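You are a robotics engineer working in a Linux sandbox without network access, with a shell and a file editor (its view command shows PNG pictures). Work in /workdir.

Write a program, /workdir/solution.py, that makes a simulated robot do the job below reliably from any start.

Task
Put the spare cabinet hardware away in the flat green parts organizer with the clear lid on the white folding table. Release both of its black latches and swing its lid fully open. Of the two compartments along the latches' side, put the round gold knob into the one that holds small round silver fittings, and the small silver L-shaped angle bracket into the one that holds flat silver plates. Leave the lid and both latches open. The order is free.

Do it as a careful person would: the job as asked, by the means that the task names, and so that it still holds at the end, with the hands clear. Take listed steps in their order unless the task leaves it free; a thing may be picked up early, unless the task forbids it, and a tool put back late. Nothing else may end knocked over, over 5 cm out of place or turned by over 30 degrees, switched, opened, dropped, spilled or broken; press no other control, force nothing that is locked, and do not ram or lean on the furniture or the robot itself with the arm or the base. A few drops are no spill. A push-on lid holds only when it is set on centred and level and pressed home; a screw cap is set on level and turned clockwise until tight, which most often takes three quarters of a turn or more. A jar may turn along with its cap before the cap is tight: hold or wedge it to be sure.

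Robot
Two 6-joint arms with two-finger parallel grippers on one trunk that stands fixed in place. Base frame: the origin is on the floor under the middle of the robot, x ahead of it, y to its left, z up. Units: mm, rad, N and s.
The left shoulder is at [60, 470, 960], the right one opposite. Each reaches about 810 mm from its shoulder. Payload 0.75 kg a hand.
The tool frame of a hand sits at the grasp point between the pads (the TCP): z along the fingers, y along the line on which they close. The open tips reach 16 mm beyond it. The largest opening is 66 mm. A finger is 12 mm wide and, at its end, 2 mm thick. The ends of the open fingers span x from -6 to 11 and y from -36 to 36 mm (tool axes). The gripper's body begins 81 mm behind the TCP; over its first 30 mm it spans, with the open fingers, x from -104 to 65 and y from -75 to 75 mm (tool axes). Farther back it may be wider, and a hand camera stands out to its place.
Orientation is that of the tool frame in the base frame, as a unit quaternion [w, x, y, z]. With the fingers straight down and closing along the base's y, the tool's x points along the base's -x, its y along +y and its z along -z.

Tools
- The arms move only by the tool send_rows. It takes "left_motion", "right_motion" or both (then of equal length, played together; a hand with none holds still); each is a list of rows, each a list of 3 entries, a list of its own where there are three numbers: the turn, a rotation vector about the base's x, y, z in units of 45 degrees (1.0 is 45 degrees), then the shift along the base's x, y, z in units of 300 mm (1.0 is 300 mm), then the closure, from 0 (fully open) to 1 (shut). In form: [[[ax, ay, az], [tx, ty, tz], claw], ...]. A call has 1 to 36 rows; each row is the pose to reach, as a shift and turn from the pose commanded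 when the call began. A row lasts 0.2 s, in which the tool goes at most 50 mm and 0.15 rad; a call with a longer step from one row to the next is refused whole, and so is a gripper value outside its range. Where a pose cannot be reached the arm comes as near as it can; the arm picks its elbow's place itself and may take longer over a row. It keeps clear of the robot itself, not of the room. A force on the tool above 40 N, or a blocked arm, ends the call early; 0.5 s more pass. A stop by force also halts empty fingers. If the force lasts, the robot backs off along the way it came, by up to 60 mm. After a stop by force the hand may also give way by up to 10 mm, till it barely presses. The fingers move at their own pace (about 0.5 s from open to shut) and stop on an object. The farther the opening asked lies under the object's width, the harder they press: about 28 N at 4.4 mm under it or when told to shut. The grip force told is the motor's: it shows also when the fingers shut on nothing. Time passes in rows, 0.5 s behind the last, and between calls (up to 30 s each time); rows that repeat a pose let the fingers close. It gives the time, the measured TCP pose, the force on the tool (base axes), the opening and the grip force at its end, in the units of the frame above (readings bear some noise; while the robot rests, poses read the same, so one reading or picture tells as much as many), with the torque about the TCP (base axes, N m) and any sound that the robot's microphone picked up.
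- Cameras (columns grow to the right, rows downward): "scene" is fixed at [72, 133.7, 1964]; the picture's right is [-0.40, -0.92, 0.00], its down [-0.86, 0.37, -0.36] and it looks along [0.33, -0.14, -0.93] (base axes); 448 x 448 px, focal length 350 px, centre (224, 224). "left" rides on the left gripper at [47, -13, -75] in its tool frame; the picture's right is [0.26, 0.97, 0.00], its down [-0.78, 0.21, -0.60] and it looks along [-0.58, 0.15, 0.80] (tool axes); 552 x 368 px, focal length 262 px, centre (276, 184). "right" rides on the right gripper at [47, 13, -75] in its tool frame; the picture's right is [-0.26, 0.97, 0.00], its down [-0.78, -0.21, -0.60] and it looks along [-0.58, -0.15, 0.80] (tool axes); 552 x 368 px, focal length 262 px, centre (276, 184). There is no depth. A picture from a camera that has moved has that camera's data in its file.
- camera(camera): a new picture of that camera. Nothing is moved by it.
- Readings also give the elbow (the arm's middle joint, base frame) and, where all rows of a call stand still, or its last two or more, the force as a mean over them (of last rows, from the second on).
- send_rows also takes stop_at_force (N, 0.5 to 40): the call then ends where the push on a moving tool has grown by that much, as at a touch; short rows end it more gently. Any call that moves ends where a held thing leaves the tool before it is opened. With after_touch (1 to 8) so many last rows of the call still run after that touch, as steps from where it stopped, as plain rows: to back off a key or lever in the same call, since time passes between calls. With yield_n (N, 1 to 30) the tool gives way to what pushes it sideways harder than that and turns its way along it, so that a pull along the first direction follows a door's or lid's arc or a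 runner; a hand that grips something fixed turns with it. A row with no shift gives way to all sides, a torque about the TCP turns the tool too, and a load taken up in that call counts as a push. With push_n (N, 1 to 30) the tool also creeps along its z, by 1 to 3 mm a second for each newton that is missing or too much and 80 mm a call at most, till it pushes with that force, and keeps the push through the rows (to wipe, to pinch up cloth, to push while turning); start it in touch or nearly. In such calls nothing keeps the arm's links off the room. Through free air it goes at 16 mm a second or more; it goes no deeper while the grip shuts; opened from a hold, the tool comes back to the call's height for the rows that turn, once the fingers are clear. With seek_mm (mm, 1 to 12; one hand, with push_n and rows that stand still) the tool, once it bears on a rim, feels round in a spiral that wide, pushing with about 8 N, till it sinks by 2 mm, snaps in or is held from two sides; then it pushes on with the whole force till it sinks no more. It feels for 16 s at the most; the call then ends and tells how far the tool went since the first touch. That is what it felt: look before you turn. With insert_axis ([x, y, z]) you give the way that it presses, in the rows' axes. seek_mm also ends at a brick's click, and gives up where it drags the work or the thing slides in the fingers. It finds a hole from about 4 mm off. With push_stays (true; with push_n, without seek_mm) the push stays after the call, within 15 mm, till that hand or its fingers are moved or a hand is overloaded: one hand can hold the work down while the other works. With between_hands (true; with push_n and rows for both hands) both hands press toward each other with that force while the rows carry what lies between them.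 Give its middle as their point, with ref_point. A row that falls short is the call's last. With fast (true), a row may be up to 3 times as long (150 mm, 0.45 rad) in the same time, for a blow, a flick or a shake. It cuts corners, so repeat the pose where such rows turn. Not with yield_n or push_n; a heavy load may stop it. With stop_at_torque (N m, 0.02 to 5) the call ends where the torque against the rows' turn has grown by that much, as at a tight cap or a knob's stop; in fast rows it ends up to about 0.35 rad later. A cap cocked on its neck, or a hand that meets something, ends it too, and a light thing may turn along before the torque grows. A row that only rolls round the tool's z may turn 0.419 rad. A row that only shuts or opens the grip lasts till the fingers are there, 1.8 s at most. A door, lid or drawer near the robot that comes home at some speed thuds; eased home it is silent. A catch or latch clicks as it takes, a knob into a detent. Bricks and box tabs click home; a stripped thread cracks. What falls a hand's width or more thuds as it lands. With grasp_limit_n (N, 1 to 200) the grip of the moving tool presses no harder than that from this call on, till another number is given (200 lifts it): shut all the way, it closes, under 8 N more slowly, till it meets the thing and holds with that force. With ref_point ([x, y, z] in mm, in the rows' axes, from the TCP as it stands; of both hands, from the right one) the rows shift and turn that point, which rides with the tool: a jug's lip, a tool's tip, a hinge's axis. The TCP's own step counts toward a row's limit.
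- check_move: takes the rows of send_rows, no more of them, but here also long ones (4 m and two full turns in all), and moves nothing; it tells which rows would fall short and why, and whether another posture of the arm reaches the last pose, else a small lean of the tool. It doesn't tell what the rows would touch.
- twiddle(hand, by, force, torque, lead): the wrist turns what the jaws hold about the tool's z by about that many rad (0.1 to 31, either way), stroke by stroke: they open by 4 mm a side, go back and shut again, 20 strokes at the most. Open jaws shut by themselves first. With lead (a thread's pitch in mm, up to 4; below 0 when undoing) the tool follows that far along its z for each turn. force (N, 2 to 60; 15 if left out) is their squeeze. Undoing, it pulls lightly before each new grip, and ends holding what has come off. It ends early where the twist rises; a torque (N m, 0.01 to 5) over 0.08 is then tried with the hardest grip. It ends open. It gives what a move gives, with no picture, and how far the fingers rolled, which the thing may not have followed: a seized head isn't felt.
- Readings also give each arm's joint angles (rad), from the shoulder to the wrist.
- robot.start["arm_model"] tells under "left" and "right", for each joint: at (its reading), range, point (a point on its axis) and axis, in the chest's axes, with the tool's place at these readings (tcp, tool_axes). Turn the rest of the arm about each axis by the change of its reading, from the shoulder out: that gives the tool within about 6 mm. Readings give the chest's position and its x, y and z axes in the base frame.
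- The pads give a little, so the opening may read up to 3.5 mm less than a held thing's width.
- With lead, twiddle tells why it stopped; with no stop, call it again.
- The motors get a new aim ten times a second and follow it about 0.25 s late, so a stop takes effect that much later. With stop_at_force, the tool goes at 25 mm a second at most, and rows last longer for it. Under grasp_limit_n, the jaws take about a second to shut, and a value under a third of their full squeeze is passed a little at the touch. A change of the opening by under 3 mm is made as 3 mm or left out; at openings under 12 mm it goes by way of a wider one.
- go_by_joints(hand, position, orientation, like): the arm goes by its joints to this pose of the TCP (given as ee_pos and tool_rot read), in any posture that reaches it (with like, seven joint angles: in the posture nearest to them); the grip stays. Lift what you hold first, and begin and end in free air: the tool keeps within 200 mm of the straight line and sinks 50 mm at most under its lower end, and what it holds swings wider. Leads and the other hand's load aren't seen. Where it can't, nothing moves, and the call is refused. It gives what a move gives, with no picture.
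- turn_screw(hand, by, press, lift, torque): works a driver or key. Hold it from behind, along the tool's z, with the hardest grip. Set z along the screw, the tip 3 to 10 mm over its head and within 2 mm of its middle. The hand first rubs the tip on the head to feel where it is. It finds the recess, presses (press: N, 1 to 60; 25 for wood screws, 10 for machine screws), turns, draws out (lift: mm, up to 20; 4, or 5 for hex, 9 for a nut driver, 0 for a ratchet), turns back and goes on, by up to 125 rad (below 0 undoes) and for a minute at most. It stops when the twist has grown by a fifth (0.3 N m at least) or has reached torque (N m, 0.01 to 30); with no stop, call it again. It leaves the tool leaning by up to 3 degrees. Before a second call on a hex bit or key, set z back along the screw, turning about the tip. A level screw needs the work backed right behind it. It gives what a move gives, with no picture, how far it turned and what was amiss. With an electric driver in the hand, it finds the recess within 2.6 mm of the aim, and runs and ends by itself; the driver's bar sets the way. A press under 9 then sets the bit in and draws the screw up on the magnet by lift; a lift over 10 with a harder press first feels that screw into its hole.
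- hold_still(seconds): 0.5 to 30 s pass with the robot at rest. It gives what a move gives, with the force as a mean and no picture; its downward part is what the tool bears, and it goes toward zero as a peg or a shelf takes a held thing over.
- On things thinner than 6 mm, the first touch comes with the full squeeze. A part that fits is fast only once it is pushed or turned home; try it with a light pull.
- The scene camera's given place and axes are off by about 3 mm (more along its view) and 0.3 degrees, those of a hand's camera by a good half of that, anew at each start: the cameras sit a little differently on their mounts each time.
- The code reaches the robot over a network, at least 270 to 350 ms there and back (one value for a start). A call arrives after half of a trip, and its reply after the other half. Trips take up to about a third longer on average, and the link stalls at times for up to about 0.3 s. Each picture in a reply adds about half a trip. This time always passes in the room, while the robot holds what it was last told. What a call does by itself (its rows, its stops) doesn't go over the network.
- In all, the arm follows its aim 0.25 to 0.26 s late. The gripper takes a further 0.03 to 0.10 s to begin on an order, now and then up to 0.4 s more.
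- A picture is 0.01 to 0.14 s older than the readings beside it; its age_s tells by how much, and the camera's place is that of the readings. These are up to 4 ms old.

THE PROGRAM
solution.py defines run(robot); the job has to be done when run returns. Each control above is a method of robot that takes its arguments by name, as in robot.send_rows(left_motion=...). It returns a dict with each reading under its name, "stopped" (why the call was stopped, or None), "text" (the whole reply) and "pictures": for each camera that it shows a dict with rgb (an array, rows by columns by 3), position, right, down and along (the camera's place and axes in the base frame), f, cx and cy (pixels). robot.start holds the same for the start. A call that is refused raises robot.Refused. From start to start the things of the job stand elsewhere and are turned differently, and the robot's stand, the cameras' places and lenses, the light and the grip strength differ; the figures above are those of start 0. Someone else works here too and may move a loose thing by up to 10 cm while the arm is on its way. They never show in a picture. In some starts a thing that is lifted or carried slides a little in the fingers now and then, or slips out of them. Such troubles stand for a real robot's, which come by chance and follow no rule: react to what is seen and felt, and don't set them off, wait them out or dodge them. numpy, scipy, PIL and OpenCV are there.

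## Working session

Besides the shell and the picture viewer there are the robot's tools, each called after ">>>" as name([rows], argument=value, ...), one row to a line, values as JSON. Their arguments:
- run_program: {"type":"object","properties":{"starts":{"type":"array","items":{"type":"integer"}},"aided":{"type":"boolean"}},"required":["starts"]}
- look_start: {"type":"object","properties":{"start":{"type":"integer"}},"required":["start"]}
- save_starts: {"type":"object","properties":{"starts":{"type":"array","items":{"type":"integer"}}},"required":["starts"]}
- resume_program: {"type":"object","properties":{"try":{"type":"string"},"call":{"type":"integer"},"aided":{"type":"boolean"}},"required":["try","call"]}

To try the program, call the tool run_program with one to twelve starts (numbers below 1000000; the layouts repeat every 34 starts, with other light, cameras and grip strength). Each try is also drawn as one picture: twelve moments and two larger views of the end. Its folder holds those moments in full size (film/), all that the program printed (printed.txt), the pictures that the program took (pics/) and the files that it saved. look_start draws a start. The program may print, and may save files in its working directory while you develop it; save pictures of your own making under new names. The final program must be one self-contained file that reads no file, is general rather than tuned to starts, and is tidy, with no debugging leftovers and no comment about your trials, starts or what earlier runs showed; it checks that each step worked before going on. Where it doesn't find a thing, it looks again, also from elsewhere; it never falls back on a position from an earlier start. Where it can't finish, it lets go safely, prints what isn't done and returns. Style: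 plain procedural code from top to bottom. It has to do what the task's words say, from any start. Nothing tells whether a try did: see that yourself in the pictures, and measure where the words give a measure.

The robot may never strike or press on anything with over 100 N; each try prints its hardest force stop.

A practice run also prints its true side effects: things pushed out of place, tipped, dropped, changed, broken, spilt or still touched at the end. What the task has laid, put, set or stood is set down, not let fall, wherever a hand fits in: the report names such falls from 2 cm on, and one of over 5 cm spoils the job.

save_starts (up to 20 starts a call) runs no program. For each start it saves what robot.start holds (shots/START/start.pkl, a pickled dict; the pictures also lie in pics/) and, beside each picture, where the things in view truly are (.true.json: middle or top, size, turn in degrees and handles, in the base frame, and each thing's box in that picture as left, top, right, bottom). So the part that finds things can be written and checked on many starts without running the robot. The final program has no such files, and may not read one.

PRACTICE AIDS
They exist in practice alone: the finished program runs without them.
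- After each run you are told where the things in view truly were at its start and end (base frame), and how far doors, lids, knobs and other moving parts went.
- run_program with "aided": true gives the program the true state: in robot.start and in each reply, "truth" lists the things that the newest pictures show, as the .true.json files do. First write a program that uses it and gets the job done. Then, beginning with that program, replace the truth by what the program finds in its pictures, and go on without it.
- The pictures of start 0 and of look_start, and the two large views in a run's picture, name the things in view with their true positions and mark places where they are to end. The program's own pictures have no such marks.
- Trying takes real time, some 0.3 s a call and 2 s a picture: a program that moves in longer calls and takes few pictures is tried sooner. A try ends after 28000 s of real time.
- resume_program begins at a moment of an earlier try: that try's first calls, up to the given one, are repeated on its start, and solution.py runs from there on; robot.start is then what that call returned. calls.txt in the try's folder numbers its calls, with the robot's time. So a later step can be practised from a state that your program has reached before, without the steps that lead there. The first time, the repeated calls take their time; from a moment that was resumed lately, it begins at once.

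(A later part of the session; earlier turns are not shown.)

```bash
cd /workdir && sed -n 1,560p solution.py
```

```text
"""Open the parts organizer and put the knob and the angle bracket away in it.

Lengths are in mm. The organizer's frame has its origin on the floor under the
middle of the shut lid, u pointing out of the latches' side, and v = Z x u.
"""
from contextlib import suppress
from types import SimpleNamespace

import cv2
import numpy as np
from scipy.sparse.csgraph import dijkstra
from scipy.spatial.transform import Rotation

X, Y, Z = np.eye(3)
HANDS = ("left", "right")
OTHER = {"left": "right", "right": "left"}
TABLE = 880.0
now = SimpleNamespace()


class Trouble(Exception):
    """A step could not be done."""


# ---------------------------------------------------------------- geometry

def unit(v):
    v = np.asarray(v, float)
    return v / np.linalg.norm(v, axis=-1, keepdims=True)


def norm(v):
    return np.linalg.norm(v, axis=-1)


def turn(axis, angle):
    """Rotation matrices about unit axes; both arguments broadcast."""
    vec = np.asarray(axis, float) * np.asarray(angle, float)[..., None]
    return Rotation.from_rotvec(vec.reshape(-1, 3)).as_matrix().reshape(vec.shape + (3,))


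def rotvec(R):
    return Rotation.from_matrix(R.reshape(-1, 3, 3)).as_rotvec().reshape(R.shape[:-1])


def apply(R, v):
    return np.einsum("...ij,...j->...i", R, v)


def inverse(R):
    return np.swapaxes(R, -1, -2)


def grid(*values):
    """Every combination of the values, as one flat array for each argument."""
    return [g.ravel() for g in np.meshgrid(*values, indexing="ij")]


def attitudes(most, step, rolls):
    """Tool orientations that lean up to `most` degrees from straight down."""
    found = []
    for tilt in np.radians(np.arange(0, most + 1, step)):
        count = max(1, int(2 * np.pi * np.sin(tilt) / np.radians(step)))
        heading, roll = grid(np.arange(count) * 2 * np.pi / count, np.arange(rolls) * 2 * np.pi / rolls)
        found.append(turn(apply(turn(Z, heading), X), tilt) @ turn(Z, roll) @ turn(Y, np.pi))
    return np.concatenate(found)


def tool_axes(heading, tilt):
    """Tool orientations whose fingers close along a level heading and lean about it."""
    way = apply(turn(Z, heading), X)
    return turn(way, tilt) @ np.stack([np.cross(way, -Z), way, 0 * way - Z], -1)


def tilt_of(R):
    return np.degrees(np.arccos(np.clip(-R[..., 2, 2], -1, 1)))


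def box(origin, axes, low, high, rounding=0):
    low, high = np.array(low, float), np.array(high, float)
    return origin + axes @ (low + high) / 2, axes, (high - low) / 2, rounding


def grown(boxes, margin):
    return [(centre, axes, half + margin, rounding + margin) for centre, axes, half, rounding in boxes]


def box_gap(points, boxes):
    """Signed distance from the points to the nearest box."""
    gap = np.full(points.shape[:-1], 1e3)
    for centre, axes, half, rounding in boxes:
        out = np.abs((points - centre) @ axes) - half + rounding
        gap = np.minimum(gap, norm(np.maximum(out, 0)) + np.minimum(out.max(-1), 0) - rounding)
    return gap


# ---------------------------------------------------------------- the arms

SHOULDER = {"left": np.array([60.0, 470, 960]), "right": np.array([60.0, -470, 960])}
JOINT_SIGN = {"left": np.array([-1, 1, 1, -1, 1, -1]), "right": np.ones(6)}
JOINT_LOW = np.array([-2.9, -1.7, 0.42, -2.9, 0.2, -2.95])
JOINT_HIGH = np.array([2.9, 1.17, 2.9, 2.9, 2.15, 2.95])
JOINT_SLACK = np.array([0.1, 0.03, 0.17, 0.1, 0.06, 0.1])
PARKED = {"left": np.array([0.5, -0.5, 1.6, 0, 1.9, 0]), "right": np.array([-0.5, -0.5, 1.6, 0, 1.9, 0])}
UPPER_ARM, CRANK, FOREARM, HAND = np.hypot(300, 60), np.arctan2(60, 300), 300.0, 200.0
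# A joint comes to rest SAG beyond its command, less PLAY in the way it last moved.
SAG = np.array([2, 13, 9, -4, -2, 3]) * 1e-3
PLAY = np.array([4, 18, 15, 4, 8, 6]) * 1e-3
# Spheres (x, y, z, radius) that fill one shut finger, and the rest of the hand.
FINGER = np.array([
    [2.5, 1, 11, 4], [-1, 3, 1, 5], [6, 3, 1, 5], [-3, 5, -10, 6.5], [8, 5, -10, 6.5],
    [-5, 7.5, -20, 8], [11, 7.5, -20, 8], [-6, 10, -33, 11], [14, 10, -33, 11],
    [-6, 12.5, -48, 13], [17, 12.5, -48, 13], [-1, 13, -68, 13], [13, 13, -68, 13]])
PALM = np.array(
    [[x, y, -89, 13] for x in (-9, 22) for y in range(-64, 65, 16)]
    + [[x, y, -122, 24] for x in (-88, -66, -42) for y in (-6, 6)]
    + [[-4, -12, -118, 28], [-4, 12, -118, 28], [35, 0, -100, 20], [48, 13, -76, 20],
       [0, 0, -155, 36], [0, 0, -180, 36], [0, 0, -205, 38]], float)
FINGERS = 2 * len(FINGER)
TIP = np.array([2.5, 0, 15])


def forward(hand, q):
    """Tool position, tool orientation and elbow, as the motors tell them."""
    q = np.asarray(q, float)
    waist = turn(Z, q[..., 0])
    elbow = SHOULDER[hand] + UPPER_ARM * (waist @ turn(Y, q[..., 1] + CRANK))[..., 2]
    fore = waist @ turn(Y, q[..., 1] + q[..., 2] - np.pi / 2)
    R = fore @ turn(X, q[..., 3]) @ turn(Y, q[..., 4]) @ turn(X, q[..., 5]) @ turn(Y, np.pi / 2)
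    return elbow + FOREARM * fore[..., 0] + HAND * R[..., 2], R, elbow


def true_pose(hand, q):
    """Tool pose corrected by what the hand's camera has shown of the arm's error."""
    p, R, _ = forward(hand, q + now.bias[hand])
    return p + now.offset[hand], R


def solve(hand, p, R, slack=0.0):
    """Joint angles that put the tool at true poses; NaN where there are none.

    Plans keep away from the joints' ends, so that there is slack for corrections.
    """
    w = p - now.offset[hand] - HAND * R[..., 2] - SHOULDER[hand]
    cosine = (norm(w) ** 2 - UPPER_ARM ** 2 - FOREARM ** 2) / (2 * UPPER_ARM * FOREARM)
    bend = np.arccos(np.clip(cosine, -1, 1))
    waist = np.arctan2(w[..., 1], w[..., 0])
    lean = (np.arctan2(norm(w[..., :2]), w[..., 2])
            - np.arctan2(FOREARM * np.sin(bend), UPPER_ARM + FOREARM * np.cos(bend)))
    M = inverse(turn(Z, waist) @ turn(Y, lean + bend - np.pi / 2)) @ R @ turn(Y, -np.pi / 2)
    q = np.stack([waist, lean - CRANK, bend + CRANK, np.arctan2(M[..., 1, 0], -M[..., 2, 0]),
                  np.arccos(np.clip(M[..., 0, 0], -1, 1)), np.arctan2(M[..., 0, 1], M[..., 0, 2])], -1)
    q -= now.bias[hand]
    return np.where(within_limits(q, slack)[..., None], q, np.nan)


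def within_limits(q, slack=0.0):
    return np.all((q > JOINT_LOW - slack * JOINT_SLACK) & (q < JOINT_HIGH + slack * JOINT_SLACK), -1)


def continuous(q):
    """Whether paths of joint angles (..., step, joint) are complete and have no jumps."""
    return np.all(np.abs(np.diff(q, axis=-2)) < 0.9, (-1, -2))


def joints(hand):
    return np.delete(np.array(now.reading[hand + "_joint angles"]), 2) * JOINT_SIGN[hand]


def pose(hand):
    return true_pose(hand, joints(hand))


def width(hand):
    return now.reading[hand + "_width"]


def hand_spheres(hand, opening):
    finger = FINGER + [0, opening / 2, 0, 0]
    palm = PALM * [1, 1 if hand == "right" else -1, 1, 1]
    load = [[0, 0, 14, 24]] if now.loaded[hand] else np.zeros((0, 4))
    return np.concatenate([finger, finger * [1, -1, 1, 1], palm, load])


def body(hand, q, opening):
    """Centres and radii of spheres that fill the hand and the arm."""
    p, R = true_pose(hand, q)
    elbow, wrist = forward(hand, q)[2][..., None, :], (p - HAND * R[..., 2])[..., None, :]
    own, along = hand_spheres(hand, opening), np.linspace(0, 1, 8)[1:, None]
    centres = [p[..., None, :] + own[:, :3] @ inverse(R), wrist + along * (elbow - wrist),
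               elbow + along[:5] * (SHOULDER[hand] - elbow)]
    return np.concatenate(centres, -2), np.concatenate([own[:, 3], np.full(12, 36.0)])


def room_gap(hand, q, opening, boxes, first=0):
    """Clearance between boxes and the arm, from its sphere number `first` on."""
    centres, radii = body(hand, q, opening)
    return (box_gap(centres[..., first:, :], boxes) - radii[first:]).min(-1)


def arm_gap(hand, q, opening, other):
    """Clearance between the arm and the spheres of the other one."""
    centres, radii = body(hand, q, opening)
    square = (centres ** 2).sum(-1)[..., None] + (other[0] ** 2).sum(-1) - 2 * centres @ other[0].T
    return (np.sqrt(np.maximum(square, 0)) - radii[:, None] - other[1]).min((-1, -2))


def other_arm(hand):
    return body(OTHER[hand], joints(OTHER[hand]), width(OTHER[hand]))


# ---------------------------------------------------------------- moving

def send(hand, path, claw=None, **options):
    """Command the joint angles of `path`, in as many rows as they need."""
    claw = now.claw[hand] if claw is None else claw
    now.claw[hand] = claw
    steps, last = [], now.aim[hand]
    for q in path:
        p, R, _ = forward(hand, np.linspace(last, q, 9))
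        size = max(norm(np.diff(p, axis=0)).max() / 46, norm(rotvec(R[1:] @ inverse(R[:-1]))).max() / 0.14)
        steps += list(np.linspace(last, q, int(8 * size) + 2)[1:])
        last = q
    for i in range(0, len(steps), 36):
        p0, R0, _ = forward(hand, now.aim[hand])
        p, R, _ = forward(hand, steps[i:i + 36])
        rows = [[(a / (np.pi / 4)).tolist(), (b / 300).tolist(), float(claw)]
                for a, b in zip(rotvec(R @ R0.T), p - p0)]
        now.reading = now.robot.send_rows(**{hand + "_motion": rows}, **options)
        now.aim[hand] = steps[i:i + 36][-1]
        if now.reading["stopped"]:
            now.aim[hand], now.adrift[hand] = joints(hand) - SAG, True
            if "left the tool" in now.reading["stopped"]:
                now.loaded[hand] = None
            return False
    return True


def nudge(hand, shift=0 * Z, spin=0 * Z, rows=1, claw=None, **options):
    """Shift and turn the command, wherever a push has left it, and move the fingers along with it."""
    count = max(rows, int(max(norm(shift) / 40, norm(spin) / 0.12)) + 1)
    claws = np.linspace(now.claw[hand], now.claw[hand] if claw is None else claw, count + 1)
    motion = [[(k / count * spin / (np.pi / 4)).tolist(), (k / count * shift / 300).tolist(), float(claws[k])]
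              for k in range(1, count + 1)]
    now.reading = now.robot.send_rows(**{hand + "_motion": motion}, **options)
    now.claw[hand], now.adrift[hand] = claws[-1], True
    return not now.reading["stopped"]


def grip(hand, opening, **options):
    """Move the fingers alone."""
    send(hand, [now.aim[hand]] * 3, 1 - opening / 66, **options)


def pressing(force):
    """Options that keep the tool pushing down."""
    return dict(push_n=force, push_stays=True, insert_axis=[0, 0, -1])


def follow(hand, path, claw=None):
    """Move through those joint angles of a path that exist, leading each joint by its play."""
    last = joints(hand)
    lead, led = now.aim[hand] - last, []
    for q in path[np.isfinite(path[:, 0])]:
        moves = np.abs(q - last) > 0.002
        lead = np.where(moves, np.sign(q - last) * PLAY - SAG, lead)
        last = np.where(moves, q, last)
        led.append(q + lead)
    return send(hand, led, claw)


def settle(hand, q, tolerance=1.5):
    """Take out what is left between the joints and their goal."""
    for _ in range(2):
        if norm(forward(hand, q)[0] - forward(hand, joints(hand))[0]) < tolerance:
            break
        error, lead = q - joints(hand), now.aim[hand] - joints(hand) + SAG
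        taut = np.sign(error) * lead > 0.4 * PLAY
        step = np.where(taut, error, error + np.sign(error) * 0.8 * PLAY - lead)
        send(hand, [now.aim[hand] + np.where(np.abs(error) < 0.0015, 0, step)])


def anchor(hand):
    """In free air, make the command known again after a stop or a push has shifted it."""
    if now.adrift[hand]:
        q = np.clip(joints(hand) - SAG, JOINT_LOW, JOINT_HIGH)
        p, R, _ = forward(hand, q)
        now.reading = now.robot.go_by_joints(
            hand=hand, position=p.tolist(), orientation=np.roll(Rotation.from_matrix(R).as_quat(), 1).tolist(),
            like=np.insert(q * JOINT_SIGN[hand], 2, 0).tolist())
        now.aim[hand], now.adrift[hand] = q, False


def straight(hand, p, R):
    """Joint angles along a straight line from where the tool is, as far as they exist."""
    p0, R0 = pose(hand)
    vec = np.zeros(3) if R is None else rotvec(R @ R0.T)
    count = int(max(norm(p - p0) / 25, norm(vec) / 0.1)) + 1
    share = np.linspace(0, 1, count + 1)[1:]
    path = solve(hand, p0 + share[:, None] * (p - p0), turn(vec, share) @ R0, 1)
    return path[np.isfinite(path[:, 0])]


def path_gap(hand, a, b, opening, boxes, count):
    """Least clearance on straight moves of the joints from a to b."""
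    q = np.moveaxis(np.linspace(*np.broadcast_arrays(a, b), count), 0, -2)
    return np.minimum(room_gap(hand, q, opening, boxes), arm_gap(hand, q, opening, other_arm(hand)) - 15).min(-1)


def path_cost(hand, a, b):
    q = np.moveaxis(np.linspace(*np.broadcast_arrays(a, b), 6), 0, -2)
    p = true_pose(hand, q)[0]
    risk = bool(now.loaded[hand]) * (np.maximum(p[..., 2] - 1020, 0) / 40 + np.maximum(now.edge - p[..., 0], 0) / 10)
    return (norm(np.diff(p, axis=-2)) * (1 + risk[..., 1:])).sum(-1) + 120 * norm(b - a)


def shortest_way(hand, nodes, neighbours, opening, boxes):
    """The cheapest clear way from the first of some postures to the second over the others, or None."""
    need = np.minimum(path_gap(hand, nodes, nodes, opening, boxes, 1) - 4, 22)
    apart = norm((nodes[:, None] - nodes) * [3, 3, 2, 1, 1, 0.5])
    near = np.argsort(np.argsort(apart)) <= neighbours
    near[:2] = True
    i, j = np.nonzero(np.triu(near | near.T, 1))
    cost, clear = np.zeros(near.shape), np.zeros(near.shape, bool)
    cost[i, j] = path_cost(hand, nodes[i], nodes[j]) + 20 + 15 * (44 - need[i] - need[j])
    while True:
        following, way = dijkstra(cost, False, 1, True)[1], [0]
        if following[0] < 0:
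            return None
        while way[-1] != 1:
            way.append(following[way[-1]])
        legs = np.sort([way[:-1], way[1:]], 0)
        for a, b in legs.T[~clear[tuple(legs)]]:
            gap = path_gap(hand, nodes[a], nodes[b], opening, boxes, int(12 * apart[a, b]) + 4)
            clear[a, b] = gap > min(need[a], need[b])
            cost[a, b] *= clear[a, b]
        if clear[tuple(legs)].all():
            return nodes[way]


def route(hand, goal, opening, boxes):
    """Joint angles of a short way to the goal that keeps clear of the boxes and the other arm."""
    if not np.isfinite(goal).all():
        raise Trouble(f"the {hand} arm can't reach its goal")
    ends, random = np.array([joints(hand), goal]), np.random.default_rng(0)
    searches = (0, 0, 26), (250, 0.9, 26), (350, 1.8, 26), (500, 2.5, 26), (500, 1.5, 16), (700, 3, 16)
    for count, scatter, least in searches:
        via = ends[0] + np.clip(random.uniform(-0.3, 1.3, (4 * count + 1, 1)), 0, 1) * (ends[1] - ends[0])
        via += random.normal(size=via.shape) * random.uniform(0, scatter, (len(via), 1)) * [.3, .4, .4, .3, .4, .3]
        via = np.vstack([PARKED[hand], via[within_limits(via)]])
        via = via[path_gap(hand, via, via, opening, boxes, 1) > least][:count]
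        way = shortest_way(hand, np.vstack([ends, via]), 8, opening, boxes)
        if way is not None:
            return shortest_way(hand, np.vstack([ends, way[1:-1]]), len(way), opening, boxes)
    raise Trouble(f"the {hand} arm has no clear way")


# ---------------------------------------------------------------- pictures

def mount(hand):
    """Place and axes of a hand's camera in its tool frame."""
    picture = now.robot.start["pictures"][hand]
    p = np.array(now.robot.start[hand + "_ee_pos"])
    R = Rotation.from_quat(np.roll(now.robot.start[hand + "_tool_rot"], -1)).as_matrix()
    return R.T @ (picture["position"] - p), R.T @ camera_axes(picture)


def camera_axes(picture):
    return Rotation.from_matrix(np.column_stack([picture[k] for k in ("right", "down", "along")])).as_matrix()


def view_of(camera, picture):
    """A picture with its camera, the pixels that no arm covers, and its tints against the white table."""
    arms = {hand: body(hand, joints(hand), width(hand)) for hand in HANDS}
    if camera == "scene":
        eye, axes = np.array(picture["position"]), camera_axes(picture)
    else:
        (p, R), (place, axes) = pose(camera), mount(camera)
        eye, axes = p + R @ place, R @ axes
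        arms[camera] = arms[camera][0][:FINGERS], arms[camera][1][:FINGERS] - 8
    logs = np.log(picture["rgb"].astype(np.float32) + 20)
    view = SimpleNamespace(eye=eye, axes=axes, f=picture["f"], size=np.array(logs.shape[1::-1]),
                           centre=np.array([picture["cx"], picture["cy"]]) - 0.5, close=camera != "scene")
    pixels = np.stack(np.meshgrid(*(np.arange(1.5, n, 4) for n in view.size)), -1)
    centres, radii = (np.concatenate(part) for part in zip(*arms.values()))
    along = rays(view, pixels) @ (centres - eye).T
    clear = ~np.any((norm(centres - eye) ** 2 - along ** 2 < (radii + 10) ** 2) & (along > 0), -1)
    view.clear = cv2.resize(clear.astype(np.float32), view.size.tolist())
    on_table = clear & np.all(np.abs(on_level(view, pixels, TABLE)[..., :2] - [480, 0]) < [200, 500], -1)
    colours = sample(logs, pixels[on_table if on_table.sum() > 200 else clear])
    level, unclipped = np.percentile(colours.mean(-1), 85), colours[colours.max(-1) < np.log(270)]
    white = np.median(unclipped[unclipped.mean(-1) >= min(level - 0.17, np.percentile(unclipped.mean(-1), 95))], 0)
    logs -= white - white.mean() + level
    logs[picture["rgb"].min(-1) > 249] = 0
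    view.light, view.warm = logs.mean(-1), logs[..., 0] - logs[..., 2]
    view.green = logs[..., 1] - (logs[..., 0] + logs[..., 2]) / 2
    return view


def look(camera):
    return view_of(camera, now.robot.camera(camera=camera)["pictures"][camera])


def project(view, points):
    local = (points - view.eye) @ view.axes
    return view.centre + view.f * local[..., :2] / np.maximum(local[..., 2:], 1)


def rays(view, pixels):
    flat = (np.asarray(pixels, float) - view.centre) / view.f
    return unit(np.concatenate([flat, np.ones_like(flat[..., :1])], -1) @ view.axes.T)


def on_level(view, pixels, z):
    ray = rays(view, pixels)
    return view.eye + ray * (z - view.eye[2]) / np.minimum(ray[..., 2:], -1e-3)


def sample(image, pixels):
    flat = np.clip(pixels.reshape(-1, 2), -5, 5000).astype(np.float32)
    padded = np.resize(flat, (len(flat) // 1000 + 1, 1000, 2))
    values = cv2.remap(image, padded, None, cv2.INTER_LINEAR, borderMode=cv2.BORDER_REPLICATE)
    return values.reshape((-1,) + image.shape[2:])[:len(flat)].reshape(pixels.shape[:-1] + image.shape[2:])


def in_sight(view, points):
    """Whether points are in the picture and not behind an arm."""
    pixels = project(view, points)
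    return np.all((pixels > 2) & (pixels < view.size - 3), -1) & (sample(view.clear, pixels) > 0.5)


def ray_depths(view, pixels, boxes):
    """How far the pixels' rays go to each of the boxes; inf where they miss."""
    ray, depths = rays(view, pixels), []
    for centre, axes, half, _ in boxes:
        ends = (np.array([-half, half])[:, None] - (view.eye - centre) @ axes) / (ray @ axes + 1e-12)
        near, far = ends.min(0).max(-1), ends.max(0).min(-1)
        depths.append(np.where((near < far) & (far > 0), near, np.inf))
    return np.stack(depths, -1)


# ---------------------------------------------------------------- finding things by colour and shape

# For light, green and warm: the tint rises from nothing to full, stays, and falls off again.
TINTS = {
    "case": [(-1.1, -0.8, -0.3, -0.15), (0.008, 0.025, 0.09, 0.14), (-0.14, -0.08, 0.06, 0.12)],
    "cup": [(-9, -8, -0.5, -0.3), (0.05, 0.1, 0.3, 0.4), (-0.25, -0.15, 0.15, 0.25)],
    "brown": [(-1.6, -1.2, -0.2, 0), (-0.16, -0.12, -0.035, -0.015), (0.1, 0.2, 0.5, 0.6)],
    "black": [(-9, -8, -0.8, -0.55), (-0.15, -0.08, 0.05, 0.1), (-0.3, -0.2, 0.1, 0.2)],
    "gold": [(-9, -8, 8, 9), (0.05, 0.1, 0.3, 0.4), (0.15, 0.4, 8, 9)],
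    "steel": [(-1.2, -0.8, 8, 9), (-0.06, -0.03, 0.015, 0.03), (-0.3, -0.2, -0.06, -0.025)],
    "white": [(-0.45, -0.3, 8, 9), (-0.04, -0.025, 0.02, 0.03), (-0.07, -0.04, 0.08, 0.14)]}


def tint(view, name):
    """How much each pixel looks like the named colour, from 0 to 1."""
    channels = view.light, cv2.GaussianBlur(view.green, (0, 0), 0.9), cv2.GaussianBlur(view.warm, (0, 0), 0.9)
    return np.prod([np.interp(c, steps, [0, 1, 1, 0]) for c, steps in zip(channels, TINTS[name])], 0).astype(np.float32)


def block(low, high):
    return np.stack(grid(*zip(low, high)), -1).astype(float)


def drum(axis, middle, radius, half):
    """Corner points of a cylinder along a coordinate axis (0, 1 or 2)."""
    angle, end = grid(np.arange(12) * np.pi / 6, [-half, half])
    return np.roll(np.stack([end, radius * np.cos(angle), radius * np.sin(angle)], -1), axis, -1) + middle


def placed(points, spot):
    """Points of a thing that stands at spot (x, y, z, yaw)."""
    return points @ turn(Z, spot[3]).T + spot[:3]


def match(view, layers, shape, spot):
    """Area in square mm that speaks for the shape at the spot, less the area that speaks against it."""
    parts = [project(view, placed(points, spot)) for _, _, points in shape]
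    low = np.maximum(np.floor(np.concatenate(parts).min(0)), 0).astype(int)
    high = np.minimum(np.ceil(np.concatenate(parts).max(0)) + 1, view.size).astype(int)
    if np.any(high <= low):
        return 0.0
    labels = np.zeros((high - low)[::-1], np.uint8)
    for k, pixels in enumerate(parts):
        cv2.fillConvexPoly(labels, cv2.convexHull(np.int32(8 * (pixels - low))), k + 1, shift=3)
    total = np.take_along_axis(layers[:, low[1]:high[1], low[0]:high[0]], labels[None], 0).sum()
    return total * (norm(placed(shape[-1][2], spot).mean(0) - view.eye) / view.f) ** 2


def locate(views, shape, allowed, turns, peaks, level=TABLE, scatter=0):
    """Best spot for a shape, and its match.

    A shape lists convex parts (tint, weight, corners), painted in this order. The first one
    is a halo in which the thing's main tint counts against it. The search starts
    at the tint's peaks, scattered round them for a thin shape.
    """
    name, extent = shape[0][0], np.ptp(shape[0][2][:, :2], axis=0).min()
    spots, fields = [], []
    starts = np.random.default_rng(0).uniform(-scatter, scatter, (turns, 2))
    for view in views:
        tints = {part[0]: tint(view, part[0]) for part in shape}
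        layers = [weight * (tints[part] - (0.35 if weight > 0 else 0)) for part, weight, _ in shape]
        fields.append(np.stack([0 * view.clear] + layers) * view.clear)
        x, y = np.meshgrid(np.arange(200, 720, 4.0), np.arange(-720, 720, 4.0))
        points = np.stack([x, y, 0 * x + level + shape[-1][2][:, 2].mean()], -1)
        seen = sample(tints[name], project(view, points)) * in_sight(view, points) * allowed(points)
        heat = cv2.GaussianBlur(seen, (0, 0), extent / 24) - 0.7 * cv2.GaussianBlur(seen, (0, 0), extent / 8)
        for _ in range(peaks):
            here = points.reshape(-1, 3)[heat.argmax()]
            spots += [[*(here[:2] + starts[k]), level, 2 * np.pi * k / turns] for k in range(turns)]
            heat[norm(points - here) < extent / 2] = -1

    def value(spot):
        if not allowed(spot[:3]):
            return -1e6
        return sum(match(view, layers, shape, spot) for view, layers in zip(views, fields))

    found = [(value(spot), spot) for spot in np.array(spots)]
    for keep, scale in ((48, 1), (16, 0.5), (8, 0.25), (4, 0.1), (2, 0.04)):
        found = sorted(found, key=lambda pair: -pair[0])[:keep]
        steps = scale * np.diag([extent / 7, extent / 7, 0, 0.3])[[0, 1, 3]]
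        for step in np.tile(np.vstack([steps, -steps]), (3, 1)):
            found = [max(pair, (value(pair[1] + step), pair[1] + step), key=lambda pair: pair[0]) for pair in found]
    return max(found, key=lambda pair: pair[0])[::-1]


ORGANIZER = [("case", -0.7, block([-185, -145, 0], [185, 145, 95])),
             ("case", 1, block([-158, -118, 0], [158, 118, 95]))]
DRIVER = [("brown", -0.3, block([-75, -50, 185], [75, 50, 197])), ("black", 0.5, block([-50, -37, 0], [60, 37, 40])),
          ("brown", 0.5, block([-42, -30, 45], [52, 30, 56])), ("brown", 0, block([-25, -17, 56], [30, 17, 165])),
          ("black", 1, drum(0, [-56, 0, 191], 29, 8)), ("brown", -1, drum(0, [50, 0, 191], 28, 14)),
          ("brown", 1, drum(0, [-6, 0, 191], 31, 41))]
CUP = [("cup", -0.5, block([-70, -70, 0], [70, 70, 110])),
       ("cup", 1, np.concatenate([block([-42, -42, 0], [42, 42, 0]), block([-52, -52, 110], [52, 52, 110])]))]
KNOB = [("gold", -1, drum(2, [0, 0, 14], 32, 14)), ("gold", -0.2, drum(2, [0, 0, 14], 20, 14)),
        ("gold", 1, drum(2, [0, 0, 3], 10, 3)), ("gold", 1, drum(2, [0, 0, 21], 15, 5))]
BRACKET = [("steel", -0.7, block([-32, -27, 0], [32, 27, 40])), ("steel", 1, block([-20, -15, 0], [20, 15, 2])),
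           ("black", 4, drum(2, [10, -7, 2], 2.2, 0)), ("black", 4, drum(2, [10, 7, 2], 2.2, 0)),
           ("steel", 1, block([-20, -15, 0], [-18, 15, 40]))]
TIPPED = [("steel", -0.7, block([-33, -31, 0], [31, 33, 30])),
          ("steel", 0.3, block([-21, -20, 0], [-17, 20, 30])), ("steel", 0.3, block([-20, -21, 0], [20, -17, 30])),
          ("steel", 4, block([-20, -20.5, 28], [20, -17.5, 30])),
          ("steel", 4, block([-20.5, -20, 28], [-17.5, 20, 30]))]


# ---------------------------------------------------------------- fitting the organizer to edges

BLACK, TAB, CASE, RIDGE = range(4)


def box_edges(shape, spacing, inset=0.0):
    """Points along the edges of a box, and the edges' directions."""
    centre, axes, half, _ = shape
    points, ways = [], []
    for k in range(2 if inset else 3):
        end = half[k] - max(inset, min(1.5, half[k]))
        along, a, b = grid(np.linspace(-end, end, int(2 * end / spacing) + 1), [-1, 1], [-1, 1])
        local = np.roll(np.stack([along, a * half[(k + 1) % 3], b * half[(k + 2) % 3]], -1), k, -1)
        points.append(centre + local @ axes.T)
        ways.append(np.tile(axes[:, k], (len(along), 1)))
```

```bash
cd /workdir && sed -n 561,1100p solution.py
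```

```text
    return np.concatenate(points), np.concatenate(ways)


def outline(view, parts, ridges=()):
    """Visible points on the outlines of (kind, box) parts and on ridge lines, with outward image normals."""
    found = [box_edges(shape, 7, 28) if kind == CASE else box_edges(shape, 3) for kind, shape in parts]
    found += [(np.linspace(a, b, 36), np.tile(unit(b - a), (36, 1))) for a, b in ridges]
    kinds = np.array([kind for kind, _ in parts] + [RIDGE] * len(ridges))
    kind = np.repeat(kinds, [len(points) for points, _ in found])
    points, ways = (np.concatenate(part) for part in zip(*found))
    pixels = project(view, points)
    normal = unit(project(view, points + ways) - pixels + 1e-9)[:, ::-1] * [1, -1]
    boxes = [shape for _, shape in parts]
    seen = []
    for sign in (-1, 1):
        depths = ray_depths(view, pixels + 0.5 * sign * normal, boxes)
        seen.append(np.where(np.isfinite(depths.min(-1)), kinds[depths.argmin(-1)], -1))
    inner, outer = seen[0] == kind, seen[1] == kind
    keep = ((inner != outer) | (kind == RIDGE)) & in_sight(view, points)
    keep &= ray_depths(view, pixels, boxes).min(-1) > norm(points - view.eye) - 3
    normal[outer] *= -1
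    return SimpleNamespace(points=points[keep], normal=normal[keep], kind=kind[keep])


def contrast(view, marks, pixels, blur):
    """How well the picture shows each mark's edge at pixels (..., mark, 2); about 1 for a clear one."""
    channels = {BLACK: -view.light / 0.35, TAB: view.green / 0.035, CASE: view.green / 0.025,
                RIDGE: (view.light + 3 * view.green) / 0.12}
    value = np.zeros(pixels.shape[:-1], np.float32)
    for kind in np.unique(marks.kind):
        image, mine = cv2.GaussianBlur(channels[kind], (0, 0), blur), marks.kind == kind
        here, step = pixels[..., mine, :], (0.6 + 1.3 * blur) * marks.normal[mine]
        if kind == RIDGE:
            step = step + 2 * view.f / norm(marks.points[mine] - view.eye)[:, None] * marks.normal[mine]
        inner, outer = sample(image, here - step), sample(image, here + step)
        edge = sample(image, here) - np.maximum(inner, outer) if kind == RIDGE else inner - outer
        if kind == BLACK:
            # Before a dark background, a faint step either way counts.
            faint = np.minimum(2.3 * np.abs(edge), 0.8)
            edge = np.where(np.minimum(inner, outer) > 2.15, np.maximum(edge, faint), edge)
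        value[..., mine] = edge
    return value


def support(view, marks, points, blur=1.0):
    """Mean edge support for the marks when they lie at points (..., mark, 3)."""
    pixels = project(view, points)
    inside = np.all((pixels > 0) & (pixels < view.size - 1), -1)
    return (np.clip(contrast(view, marks, pixels, blur), -0.3, 1) * inside).sum(-1) / max(len(marks.kind), 10)


def moved(points, pivot, motion):
    """Points turned about the pivot by motion[:3] and shifted by motion[3:]; motions may be stacked."""
    R = Rotation.from_rotvec(motion[..., :3]).as_matrix()
    return (points - pivot) @ inverse(R) + (pivot + motion[..., None, 3:])


def displaced(view, pivot, motion):
    """The view from which the model looks as it would after the motion."""
    R = Rotation.from_rotvec(motion[:3]).as_matrix()
    other = SimpleNamespace(**vars(view))
    other.eye, other.axes = pivot + R.T @ (view.eye - pivot - motion[3:]), R.T @ view.axes
    return other


def refine(view, model, pivot, motions, shares):
    """Pull the model onto the nearest edges. Returns the motions' shares and their edge support."""
    for span in (6.0, 3.5, 2.0, 2.0):
        marks = outline(displaced(view, pivot, shares @ motions), *model)
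        if len(marks.kind) < 12:
            return shares, 0.0
        steps = np.arange(-span, span + 0.1, 0.25)
        start = project(view, moved(marks.points, pivot, shares @ motions))
        profile = contrast(view, marks, start + steps[:, None, None] * marks.normal, 0.9)
        best = (profile * np.exp(-0.5 * (steps[:, None] / (1.5 * span)) ** 2)).argmax(0)
        trust = np.clip(profile.max(0), 0, 1) ** 2 * (np.abs(steps[best]) < span - 0.1)
        goal = start + steps[best, None] * marks.normal
        for _ in range(5):
            trial = shares @ motions + np.vstack([np.zeros(6), 1e-3 * motions])
            miss = ((project(view, moved(marks.points, pivot, trial)) - goal) * marks.normal).sum(-1)
            slope = (miss[1:] - miss[0]) / 1e-3
            weight = 0.3 * trust / (1 + (miss[0] / (0.3 * span)) ** 2) ** 2
            shares = shares - np.linalg.solve((slope * weight) @ slope.T + np.eye(len(shares)),
                                              (slope * weight) @ miss[0] + shares)
    return shares, support(view, marks, moved(marks.points, pivot, shares @ motions))


def align(view, model, pivot, motions):
    """Shares of some likely motions about the pivot that lay the model on the picture's edges."""
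    marks, count = outline(view, *model), len(motions)
    if len(marks.kind) < 12:
        return np.zeros(count), 0.0
    every = len(marks.kind) // 150 + 1
    marks = SimpleNamespace(**{name: value[::every] for name, value in vars(marks).items()})
    random = np.random.default_rng(0)
    tries = random.normal(size=(6000, count)) * random.uniform(0.4, 1.5, (6000, 1))
    tries = tries @ motions @ np.linalg.pinv(motions)
    for blur, jitter in ((4.0, 0.25), (2.5, 0.12), (1.5, 0)):
        value = support(view, marks, moved(marks.points, pivot, tries @ motions), blur) - 0.002 * norm(tries) ** 2
        tries = tries[np.argsort(-value)[:60]]
        if jitter:
            tries = np.concatenate([tries, np.repeat(tries, 40, 0) + jitter * random.normal(size=(2400, count))])
    return max((refine(view, model, pivot, motions, tries[k]) for k in (0, 3, 12)), key=lambda fit: fit[1])


# ---------------------------------------------------------------- the organizer and its neighbours

LID_TOP, RIM, FLOOR = 975.0, 951.2, 884.0
LID_HINGE, LATCH_HINGE = np.array([-161.0, 0, 954]), np.array([157.7, 0, 925])
LATCH_V, LATCH_LIP = 65.0, 144.5


def at(u, v, z):
    """Base coordinates of points given in the organizer's frame."""
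    return now.origin + np.stack(np.broadcast_arrays(u, v, z), -1) @ now.axes.T


def lid_is_shut():
    return now.lid < 12


def lid_frame(angle):
    """Origin and axes that carry the shut lid's coordinates to where it is at this angle."""
    R = turn(-Y, np.radians(angle))
    return at(*(LID_HINGE - R @ LID_HINGE)), now.axes @ R


def lid_boxes(angle):
    frame = lid_frame(angle)
    return [box(*frame, [-163, -120, 953], [156, 120, LID_TOP], 4), box(*frame, [153, -30, 959.7], [169.6, 30, 962.5])]


def case_boxes():
    return [box(now.origin, now.axes, [-166, -121, TABLE], [153, 121, RIM])]


def wall_boxes():
    """The open case's four outer walls and its two dividers."""
    sides = [([-166, -121], [-150, 121]), ([146, -121], [153, 121]), ([-166, -121], [153, -111]),
             ([-166, 111], [153, 121]), ([-6, -121], [3, 121]), ([-166, -3], [153, 3])]
    return [box(now.origin, now.axes, low + [TABLE], high + [RIM]) for low, high in sides]


def latch_frame(side, angle):
    """Origin and axes of a latch at this angle; shut, they are the organizer's own but for v."""
    R = turn(Y, np.radians(angle))
    return at(*(LATCH_HINGE - R @ LATCH_HINGE + side * LATCH_V * Y)), now.axes @ R


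def latch_boxes(side, angle):
    frame = latch_frame(side, angle)
    return [box(*frame, [156, -19.8, 922], [160.3, 19.8, 978]),
            box(*frame, [LATCH_LIP, -19.8, 975], [160.3, 19.8, 978]),
            box(*frame, [160.3, -13.6, 972.8], [171.3, 13.6, 978])]


def organizer_model(latch):
    """The parts and divider lines by which the organizer is known in pictures."""
    parts = [(BLACK, shape) for side in latch for shape in latch_boxes(side, latch[side])]
    parts += [(TAB, lid_boxes(now.lid)[1]),
              (CASE, box(now.origin, now.axes, [-155.4, -116.8, TABLE], [151.5, 116.8, RIM]))]
    return parts, [(at(-135, 0, 946), at(135, 0, 946)), (at(-1.7, -105, 946), at(-1.7, 105, 946))]


def frame_of(spot):
    return np.array([spot[0], spot[1], 0]), turn(Z, spot[3])


def neighbour_boxes(litter=0):
    """The table, with a layer of small things as thick as `litter`, and the tall things on it.

    The crowded back corners, behind the driver and the cup, are kept out of as a whole.
    """
    found = [box(np.zeros(3), np.eye(3), [now.edge - 10, -2000, TABLE - 200], [2000, 2000, TABLE + litter])]
    if now.driver is not None:
        frame = frame_of(now.driver)
        found += [box(*frame, [-67, -32, 1038], [92, 32, 1103], 24), box(*frame, [92, -6, 1064], [144, 6, 1078]),
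                  box(*frame, [-54, -40, TABLE], [64, 40, 940]), box(*frame, [-32, -21, 925], [36, 21, 1060], 12),
                  box(frame[0], np.eye(3), [126, -400, TABLE], [500, -140, 1135], 20)]
    if now.cup is not None:
        found += [box(*frame_of(now.cup), [-64, -64, TABLE], [64, 64, 992]),
                  box(frame_of(now.cup)[0], np.eye(3), [262, -5, TABLE], [560, 250, 1060], 20)]
    return found


def organizer_boxes():
    return case_boxes() + latch_boxes(-1, now.latch[-1]) + latch_boxes(1, now.latch[1]) + lid_boxes(now.lid)


def obstacles(level):
    """What is in the way of fingers that reach down to the table, the case's floor or the shut lid."""
    own = {TABLE: organizer_boxes(), FLOOR: wall_boxes() + organizer_boxes()[1:], LID_TOP: []}
    return own[level] + neighbour_boxes()[1:]


def all_boxes():
    """What a travelling arm keeps clear of; an open lid may have sunk back a little."""
    return neighbour_boxes() + organizer_boxes() + (lid_boxes(now.lid - 5) if now.lid > 80 else [])


def strain(q):
    """Cost of a posture: a nearly straight arm reads large false forces."""
    return 40 * np.maximum(0.85 - q[..., 2], 0)


def variety(misses, count):
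    """Random costs, so that a step that has missed is planned differently the next time."""
    return 15 * misses * now.random.random(count)


def on_tip(point, R):
    """Tool position that puts the lowest corner of the shut fingertips at a point."""
    sink = 4.5 * np.abs(R[..., 2, 0]) + 2 * np.abs(R[..., 2, 1])
    return point - apply(R, TIP) + sink[..., None] * Z


def plan_of(hand, cost, p, R, **more):
    """A plan whose tool poses are kept in the organizer's frame, so that they follow it."""
    return SimpleNamespace(hand=hand, cost=cost, p=(p - now.origin) @ now.axes, R=now.axes.T @ R, **more)


def path_of(plan, shift=0 * Z):
    return solve(plan.hand, at(*(plan.p + shift).T), now.axes @ plan.R, 1)


def supposing(question, **state):
    """The answer to a question about a state other than the present one."""
    kept = {name: getattr(now, name) for name in state}
    vars(now).update(state)
    try:
        return question()
    finally:
        vars(now).update(kept)


def first_that(cost, test, most=3000):
    """Index of the cheapest candidate that passes a test, which takes indices in batches."""
    order = np.argsort(cost)[:min(most, np.isfinite(cost).sum())]
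    for i in range(0, len(order), 60):
        passed = order[i:i + 60][test(order[i:i + 60])]
        if len(passed):
            return passed[0]
    return None


def best_of(plans):
    return min((plan for plan in plans if plan is not None), key=lambda plan: plan.cost, default=None)


def travel(hand, goal, claw=None):
    """Take the arm through free air to joint angles, unless it loses its load on the way.

    Where it is stopped, it goes back, and then gives everything a wider berth.
    """
    loaded = now.loaded[hand]
    for berth in (0, 15, 30):
        anchor(hand)
        opening = width(hand) if claw is None else max(width(hand), 66 * (1 - claw))
        way = route(hand, goal, opening, grown(all_boxes(), berth))
        path = np.concatenate([way[:1]] + [np.linspace(a, b, 4)[1:] for a, b in zip(way, way[1:])])
        if follow(hand, path[1:], claw) or loaded is not now.loaded[hand]:
            return
        anchor(hand)
        follow(hand, path[max(np.argmin(norm(path - joints(hand))) - 1, 0)::-1][:2])
    raise Trouble(f"the {hand} arm is stopped on its way")


def reach(hand, p, R=None, claw=None, exact=False):
    """Move the tool in a straight line."""
    path = straight(hand, p, R)
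    if len(path) and follow(hand, path, claw) and exact:
        settle(hand, path[-1])


def plan_stroke(points, boxes, spare):
    """A hand and the joint angles that lead its shut fingertips through some points, or None."""
    R = attitudes(50, 10, 12)[:, None]
    for hand in sorted(HANDS, key=lambda hand: norm(points[0] - SHOULDER[hand])):
        q = solve(hand, on_tip(points, R), R)
        cost = np.where(continuous(q), tilt_of(R[:, 0]) + strain(q).max(1), np.inf)
        k = first_that(cost, lambda i: room_gap(hand, q[i], 0, boxes).min(1) > spare)
        if k is not None:
            return SimpleNamespace(hand=hand, path=q[k], cost=cost[k])
    return None


def rise(hand, height):
    """Lift the tool off what it touches; after a push its command lies deep."""
    level = pose(hand)[0][2] + height
    for _ in range(3):
        lack = level - pose(hand)[0][2]
        if lack <= 0.4 * height:
            break
        nudge(hand, (lack + 10) * Z)
    anchor(hand)


def plan_view(hand, target, distance, toward=-Z, between=False, extra=None):
    """Joint angles from which the hand's camera sees a point above its open fingers, or between them."""
    place, axes = mount(hand)
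    ray = axes @ unit([0, 0.25 if between else -0.36, 1])
    R = attitudes(80, 10, 18)
    gaze = apply(R, ray)
    q = solve(hand, target - distance * gaze - apply(R, place), R)
    cost = np.degrees(np.arccos(np.clip(gaze @ toward, -1, 1))) ** 2 / 40 + 12 * norm(q - joints(hand)) + strain(q)
    if extra is not None:
        cost = cost + extra(R)
    cost[np.isnan(cost)] = np.inf
    line = target - np.linspace(45, distance, 12)[:, None] * gaze[:, None]
    k = first_that(cost, lambda i: (room_gap(hand, q[i], 66, all_boxes()) > 28)
                   & (arm_gap(hand, q[i], 66, other_arm(hand)) > 40) & (box_gap(line[i], all_boxes()).min(1) > 8))
    return None if k is None else q[k]


def park(hand):
    """Take the arm out of the scene camera's way."""
    if norm(joints(hand) - PARKED[hand]) > 0.15:
        travel(hand, PARKED[hand])


def shift_organizer(x, y, yaw):
    now.origin, now.axes = now.origin + [x, y, 0], turn(Z, yaw) @ now.axes


def organizer_motions(pivot):
    return np.array([[0, 0, 0, *X], [0, 0, 0, *Y], [*Z, *np.cross(Z, pivot - now.origin)]])


def fit_from_above(view, doubt):
    """Edge support, origin and axes of the organizer in a scene picture; its pose is known to `doubt` mm."""
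    sizes, pivot = doubt * np.array([1, 1, 0.005]), at(0, 0, RIM)
    motions = np.vstack([sizes[:, None] * organizer_motions(pivot), [0, 0, 0, *(4 * unit(pivot - view.eye))]])
    shares, quality = align(view, organizer_model(now.latch), pivot, motions)
    x, y, yaw = shares[:3] * sizes
    return quality, now.origin + [x, y, 0], turn(Z, yaw) @ now.axes


def adopt(fits, least):
    """Take the best of some fits as the organizer's pose, if it is good enough."""
    quality, origin, axes = max(fits, key=lambda fit: fit[0])
    if quality > least:
        now.origin, now.axes = origin, axes
    return quality > least


def sight_from_above(view, doubt, least):
    """Correct the organizer's pose by a scene picture, searching wider while the fit is poor."""
    fits = []
    for wider in (doubt, 20, 45):
        fits.append(fit_from_above(view, wider))
        if fits[-1][0] > 0.7:
            break
    return adopt(fits, least)


def sight(hand, doubt, latches=None):
    """Correct the arm's error, and the organizer's pose, by the hand's camera. Returns the view, or None.

    The model is tried with each of the given pairs of latch angles, and with an open latch brushed back.
    """
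    picture = now.robot.camera(camera=hand)["pictures"][hand]
    (p, R), (shifted, turned) = pose(hand), true_pose(hand, joints(hand) + 1e-4 * np.eye(6))
    arm = np.array([.004, .004, .004, .012, .012, .012, 1.5, 1.5, 1.5])
    if not now.calibrated[hand]:
        arm = np.array([.01, .01, .01, .04, .04, .04, 6, 6, 4])
    sizes = np.concatenate([arm, doubt * np.array([1, 1, 0.005])])
    motions = np.vstack([np.hstack([rotvec(turned @ R.T), shifted - p]) / -1e-4, -np.eye(6)[3:], organizer_motions(p)])
    view = view_of(hand, picture)
    brushed = [{**now.latch, side: now.latch[side] - back}
               for side in (-1, 1) for back in (15, 30) if now.latch[side] > 40]
    fits = []
    for guesses in (latches or [now.latch], brushed):
        if all(quality < 0.6 for _, quality in fits):
            fits += [align(view, organizer_model(latch), p, sizes[:, None] * motions) for latch in guesses]
    shares, quality = max(fits, key=lambda fit: fit[1])
    if quality < 0.54:
        return None
    change = shares * sizes
    now.bias[hand], now.offset[hand] = now.bias[hand] + change[:6], now.offset[hand] + change[6:9]
    now.calibrated[hand] = True
    shift_organizer(*change[9:])
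    return view_of(hand, picture)


def latch_angle(view, side, expected):
    """How far a latch is open, by its edges and by whether its hook still covers the shut lid."""
    hook = at(*grid(np.arange(146, 153.0), side * LATCH_V + np.arange(-15, 16.0), [LID_TOP + 2]))
    hook = hook[in_sight(view, hook)]
    if len(hook) < 30:
        return None
    angles, values = np.arange(60, -1, -5.0), []
    if lid_is_shut():
        lid_like = view.light + 5 * cv2.GaussianBlur(view.green, (0, 0), 1)
        lid = np.median(sample(lid_like, project(view, hook - 16 * now.axes[:, 0])))
        covered = np.mean(sample(lid_like, project(view, hook)) < lid - 0.38) > 0.55
        angles = angles[(angles <= 10) == covered]
    case = [(CASE, shape) for shape in case_boxes() + lid_boxes(now.lid)[:1]]
    shifts = at(*grid(np.arange(-2, 2.1, 0.8), np.arange(-3, 3.1, 0.75), [0])) - now.origin
    for angle in angles:
        marks = outline(view, [(BLACK, shape) for shape in latch_boxes(side, angle)] + case)
        marks = SimpleNamespace(**{name: value[marks.kind == BLACK] for name, value in vars(marks).items()})
        values.append(support(view, marks, marks.points + shifts[:, None]).max() if len(marks.kind) > 8 else -1)
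    return angles[np.argmax(values - 0.005 * np.abs(angles - expected))]


def off_organizer(points):
    return box_gap(points * [1, 1, 0] + [0, 0, 900], case_boxes()) > 5


def find_organizer(view):
    """Find the shut organizer anywhere in a scene picture."""
    spot, area = locate([view], ORGANIZER, lambda points: points[..., 0] > 0, 12, 1)
    fits = [supposing(lambda: fit_from_above(view, 10), origin=origin, axes=axes, lid=0)
            for origin, axes in (frame_of(spot), frame_of(spot + [0, 0, 0, np.pi]))]
    return area > 15000 and adopt(fits, 0.5)


def track(doubt):
    """Find the organizer again from above, after it may have moved by `doubt` mm."""
    for hand in HANDS:
        park(hand)
    for _ in range(2):
        view = look("scene")
        if sight_from_above(view, doubt, 0.48):
            return view
        if find_organizer(view):
            now.lid = now.lid if lid_angle(view, np.arange(3.0)) is None else 0
            return view
    raise Trouble("the organizer isn't found")


def survey(view, beside):
    """Find the table's near edge and the tall things on it."""
    x, y = np.meshgrid(np.arange(150, 450, 2.0), np.arange(-400, 400, 5.0))
    points = np.stack([x, y, 0 * x + TABLE], -1)
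    seen = in_sight(view, points)
    white = (sample(tint(view, "white"), project(view, points)) * seen).sum(0) / (seen.sum(0) + 1)
    now.edge = x[0, np.argmax(white > 0.5 * np.median(white[-40:]))]
    spot, area = locate([view], DRIVER, off_organizer, 12, 3)
    now.driver = spot if area > 1000 else None
    spot, area = locate([view, beside], CUP, off_organizer, 3, 3)
    now.cup = spot if area > 2500 else None


# ---------------------------------------------------------------- the latches

LATCH_OPEN = 48


def calibrate(hand):
    """Learn a hand's error from a wide view of the organizer, once."""
    for distance in (300, 240, 360):
        if now.calibrated[hand]:
            return
        goal = plan_view(hand, at(110, 0, LID_TOP), distance)
        if goal is not None:
            travel(hand, goal, 0)
            sight(hand, 1)
    if not now.calibrated[hand]:
        raise Trouble(f"the {hand} hand's camera doesn't find the organizer")


def behind_lip(side, way, R):
    """Tool position with the fingertips on the lid, just behind a latch's hook."""
    return on_tip(at(LATCH_LIP, side * LATCH_V, LID_TOP) - 15 * way / (way @ now.axes[:, 0])[..., None], R)


def plan_spread(hand, side, misses=0):
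    """A tool attitude whose fingers open along the latch's way, the outer one a little off the lid."""
    heading, tilt, sense = grid(np.arange(-12, 13, 4), np.arange(-40, 41, 5), [0, 1])
    way = apply(turn(Z, np.radians(heading)), now.axes[:, 0])
    R = np.stack([np.cross(way, -Z), way, 0 * way - Z], -1) @ turn(Z, np.pi * sense)
    R = turn(np.cross(way, Z), np.radians(7)) @ turn(way, np.radians(tilt)) @ R
    p, gaze = behind_lip(side, way, R), apply(R, mount(hand)[1][:, 2])
    q = solve(hand, np.stack([p + 60 * Z, p - 15 * Z, p + 62 * way - 20 * Z, p + 40 * way + 60 * Z], 1), R[:, None])
    cost = 0.012 * tilt ** 2 + 0.06 * heading ** 2 + strain(q).max(1) + np.abs(q[:, 0, 5] - joints(hand)[5])
    cost += 60 * np.maximum(gaze[:, 2] + 0.75, 0) + 4 * (1 + side * gaze @ now.axes[:, 1]) + variety(misses, len(cost))
    cost[~continuous(q)] = np.inf
    boxes = neighbour_boxes() + ([] if lid_is_shut() else lid_boxes(now.lid))
    k = first_that(cost, lambda i: room_gap(hand, q[i], 50, boxes).min(1) > 14)
    return None if k is None else SimpleNamespace(cost=cost[k], hand=hand, R=R[k], way=way[k])


def over_latch(plan, side, out):
    """Sight the organizer from above a latch and `out` mm outside it. Returns the view, or None."""
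    goal = solve(plan.hand, behind_lip(side, plan.way, plan.R) + 60 * Z + out * plan.way, plan.R, 1)
    if np.isnan(goal).any():
        return None
    travel(plan.hand, goal, 0)
    angles = (0, 35, 60) if out else (now.latch[side],)
    return sight(plan.hand, 8, [{**now.latch, side: angle} for angle in angles])


def see_latch(plan, side, expected):
    """Measure how far a latch is open."""
    for out in (40, 25, 10):
        view = over_latch(plan, side, out)
        angle = None if view is None else latch_angle(view, side, expected)
        if angle is not None:
            now.latch[side] = angle
            return
        track(12)
    raise Trouble("a latch can't be seen")


def lean_of(plan):
    return np.degrees(pose(plan.hand)[1][2, 1] * np.sign(plan.way @ plan.R[:, 1]))


def spread(plan, side, lean, force):
    """Bear on the lid with one finger and push the latch off with the other by opening the hand.

    Returns False if the force's limit has ended it.
    """
    hand, axis = plan.hand, np.cross(plan.way, Z)
    reach(hand, behind_lip(side, plan.way, plan.R) + 5 * Z, plan.R, claw=1 - 13 / 66, exact=True)
    done = nudge(hand, rows=7, **pressing(force))
    for _ in range(3):
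        if done and abs(lean - lean_of(plan)) > 0.6:
            spin = np.radians(np.clip(2 * (lean - lean_of(plan)), -4, 5)) * axis
            done = nudge(hand, spin=spin, rows=3, **pressing(force))
    for opening, shift in ((26, 5), (37, 7), (48, 8)):
        if done:
            spin = np.radians(np.clip(lean - 0.06 * (opening - 26) - lean_of(plan), -2, 2)) * axis
            done = nudge(hand, shift * plan.way, spin, 3, 1 - opening / 66, **pressing(force))
    for _ in range(4):
        if done and width(hand) < 44:
            done = nudge(hand, np.cross(0.12 * axis, 15 * (plan.way + Z)), 0.12 * axis, 3, **pressing(force))
    # The outer fingertip may be caught under the hook: shutting the hand toward it sets it free.
    nudge(hand, rows=3, **pressing(3))
    nudge(hand, (width(hand) / 2 - 2) * plan.way + 14 * Z, rows=6, claw=1)
    rise(hand, 60)
    return done


def flatten(plan, side):
    """Push a latch that stands partly open on to its stop, with the shut fingertips behind its hook."""
    hand, first = plan.hand, 166 if lid_is_shut() else 132 + 0.7 * now.latch[side]
    path = on_tip(at([first, first, 181, 192, 182], side * LATCH_V, [990, 967, 959, 943, 966]), plan.R)
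    reach(hand, path[0], plan.R, claw=1, exact=True)
```

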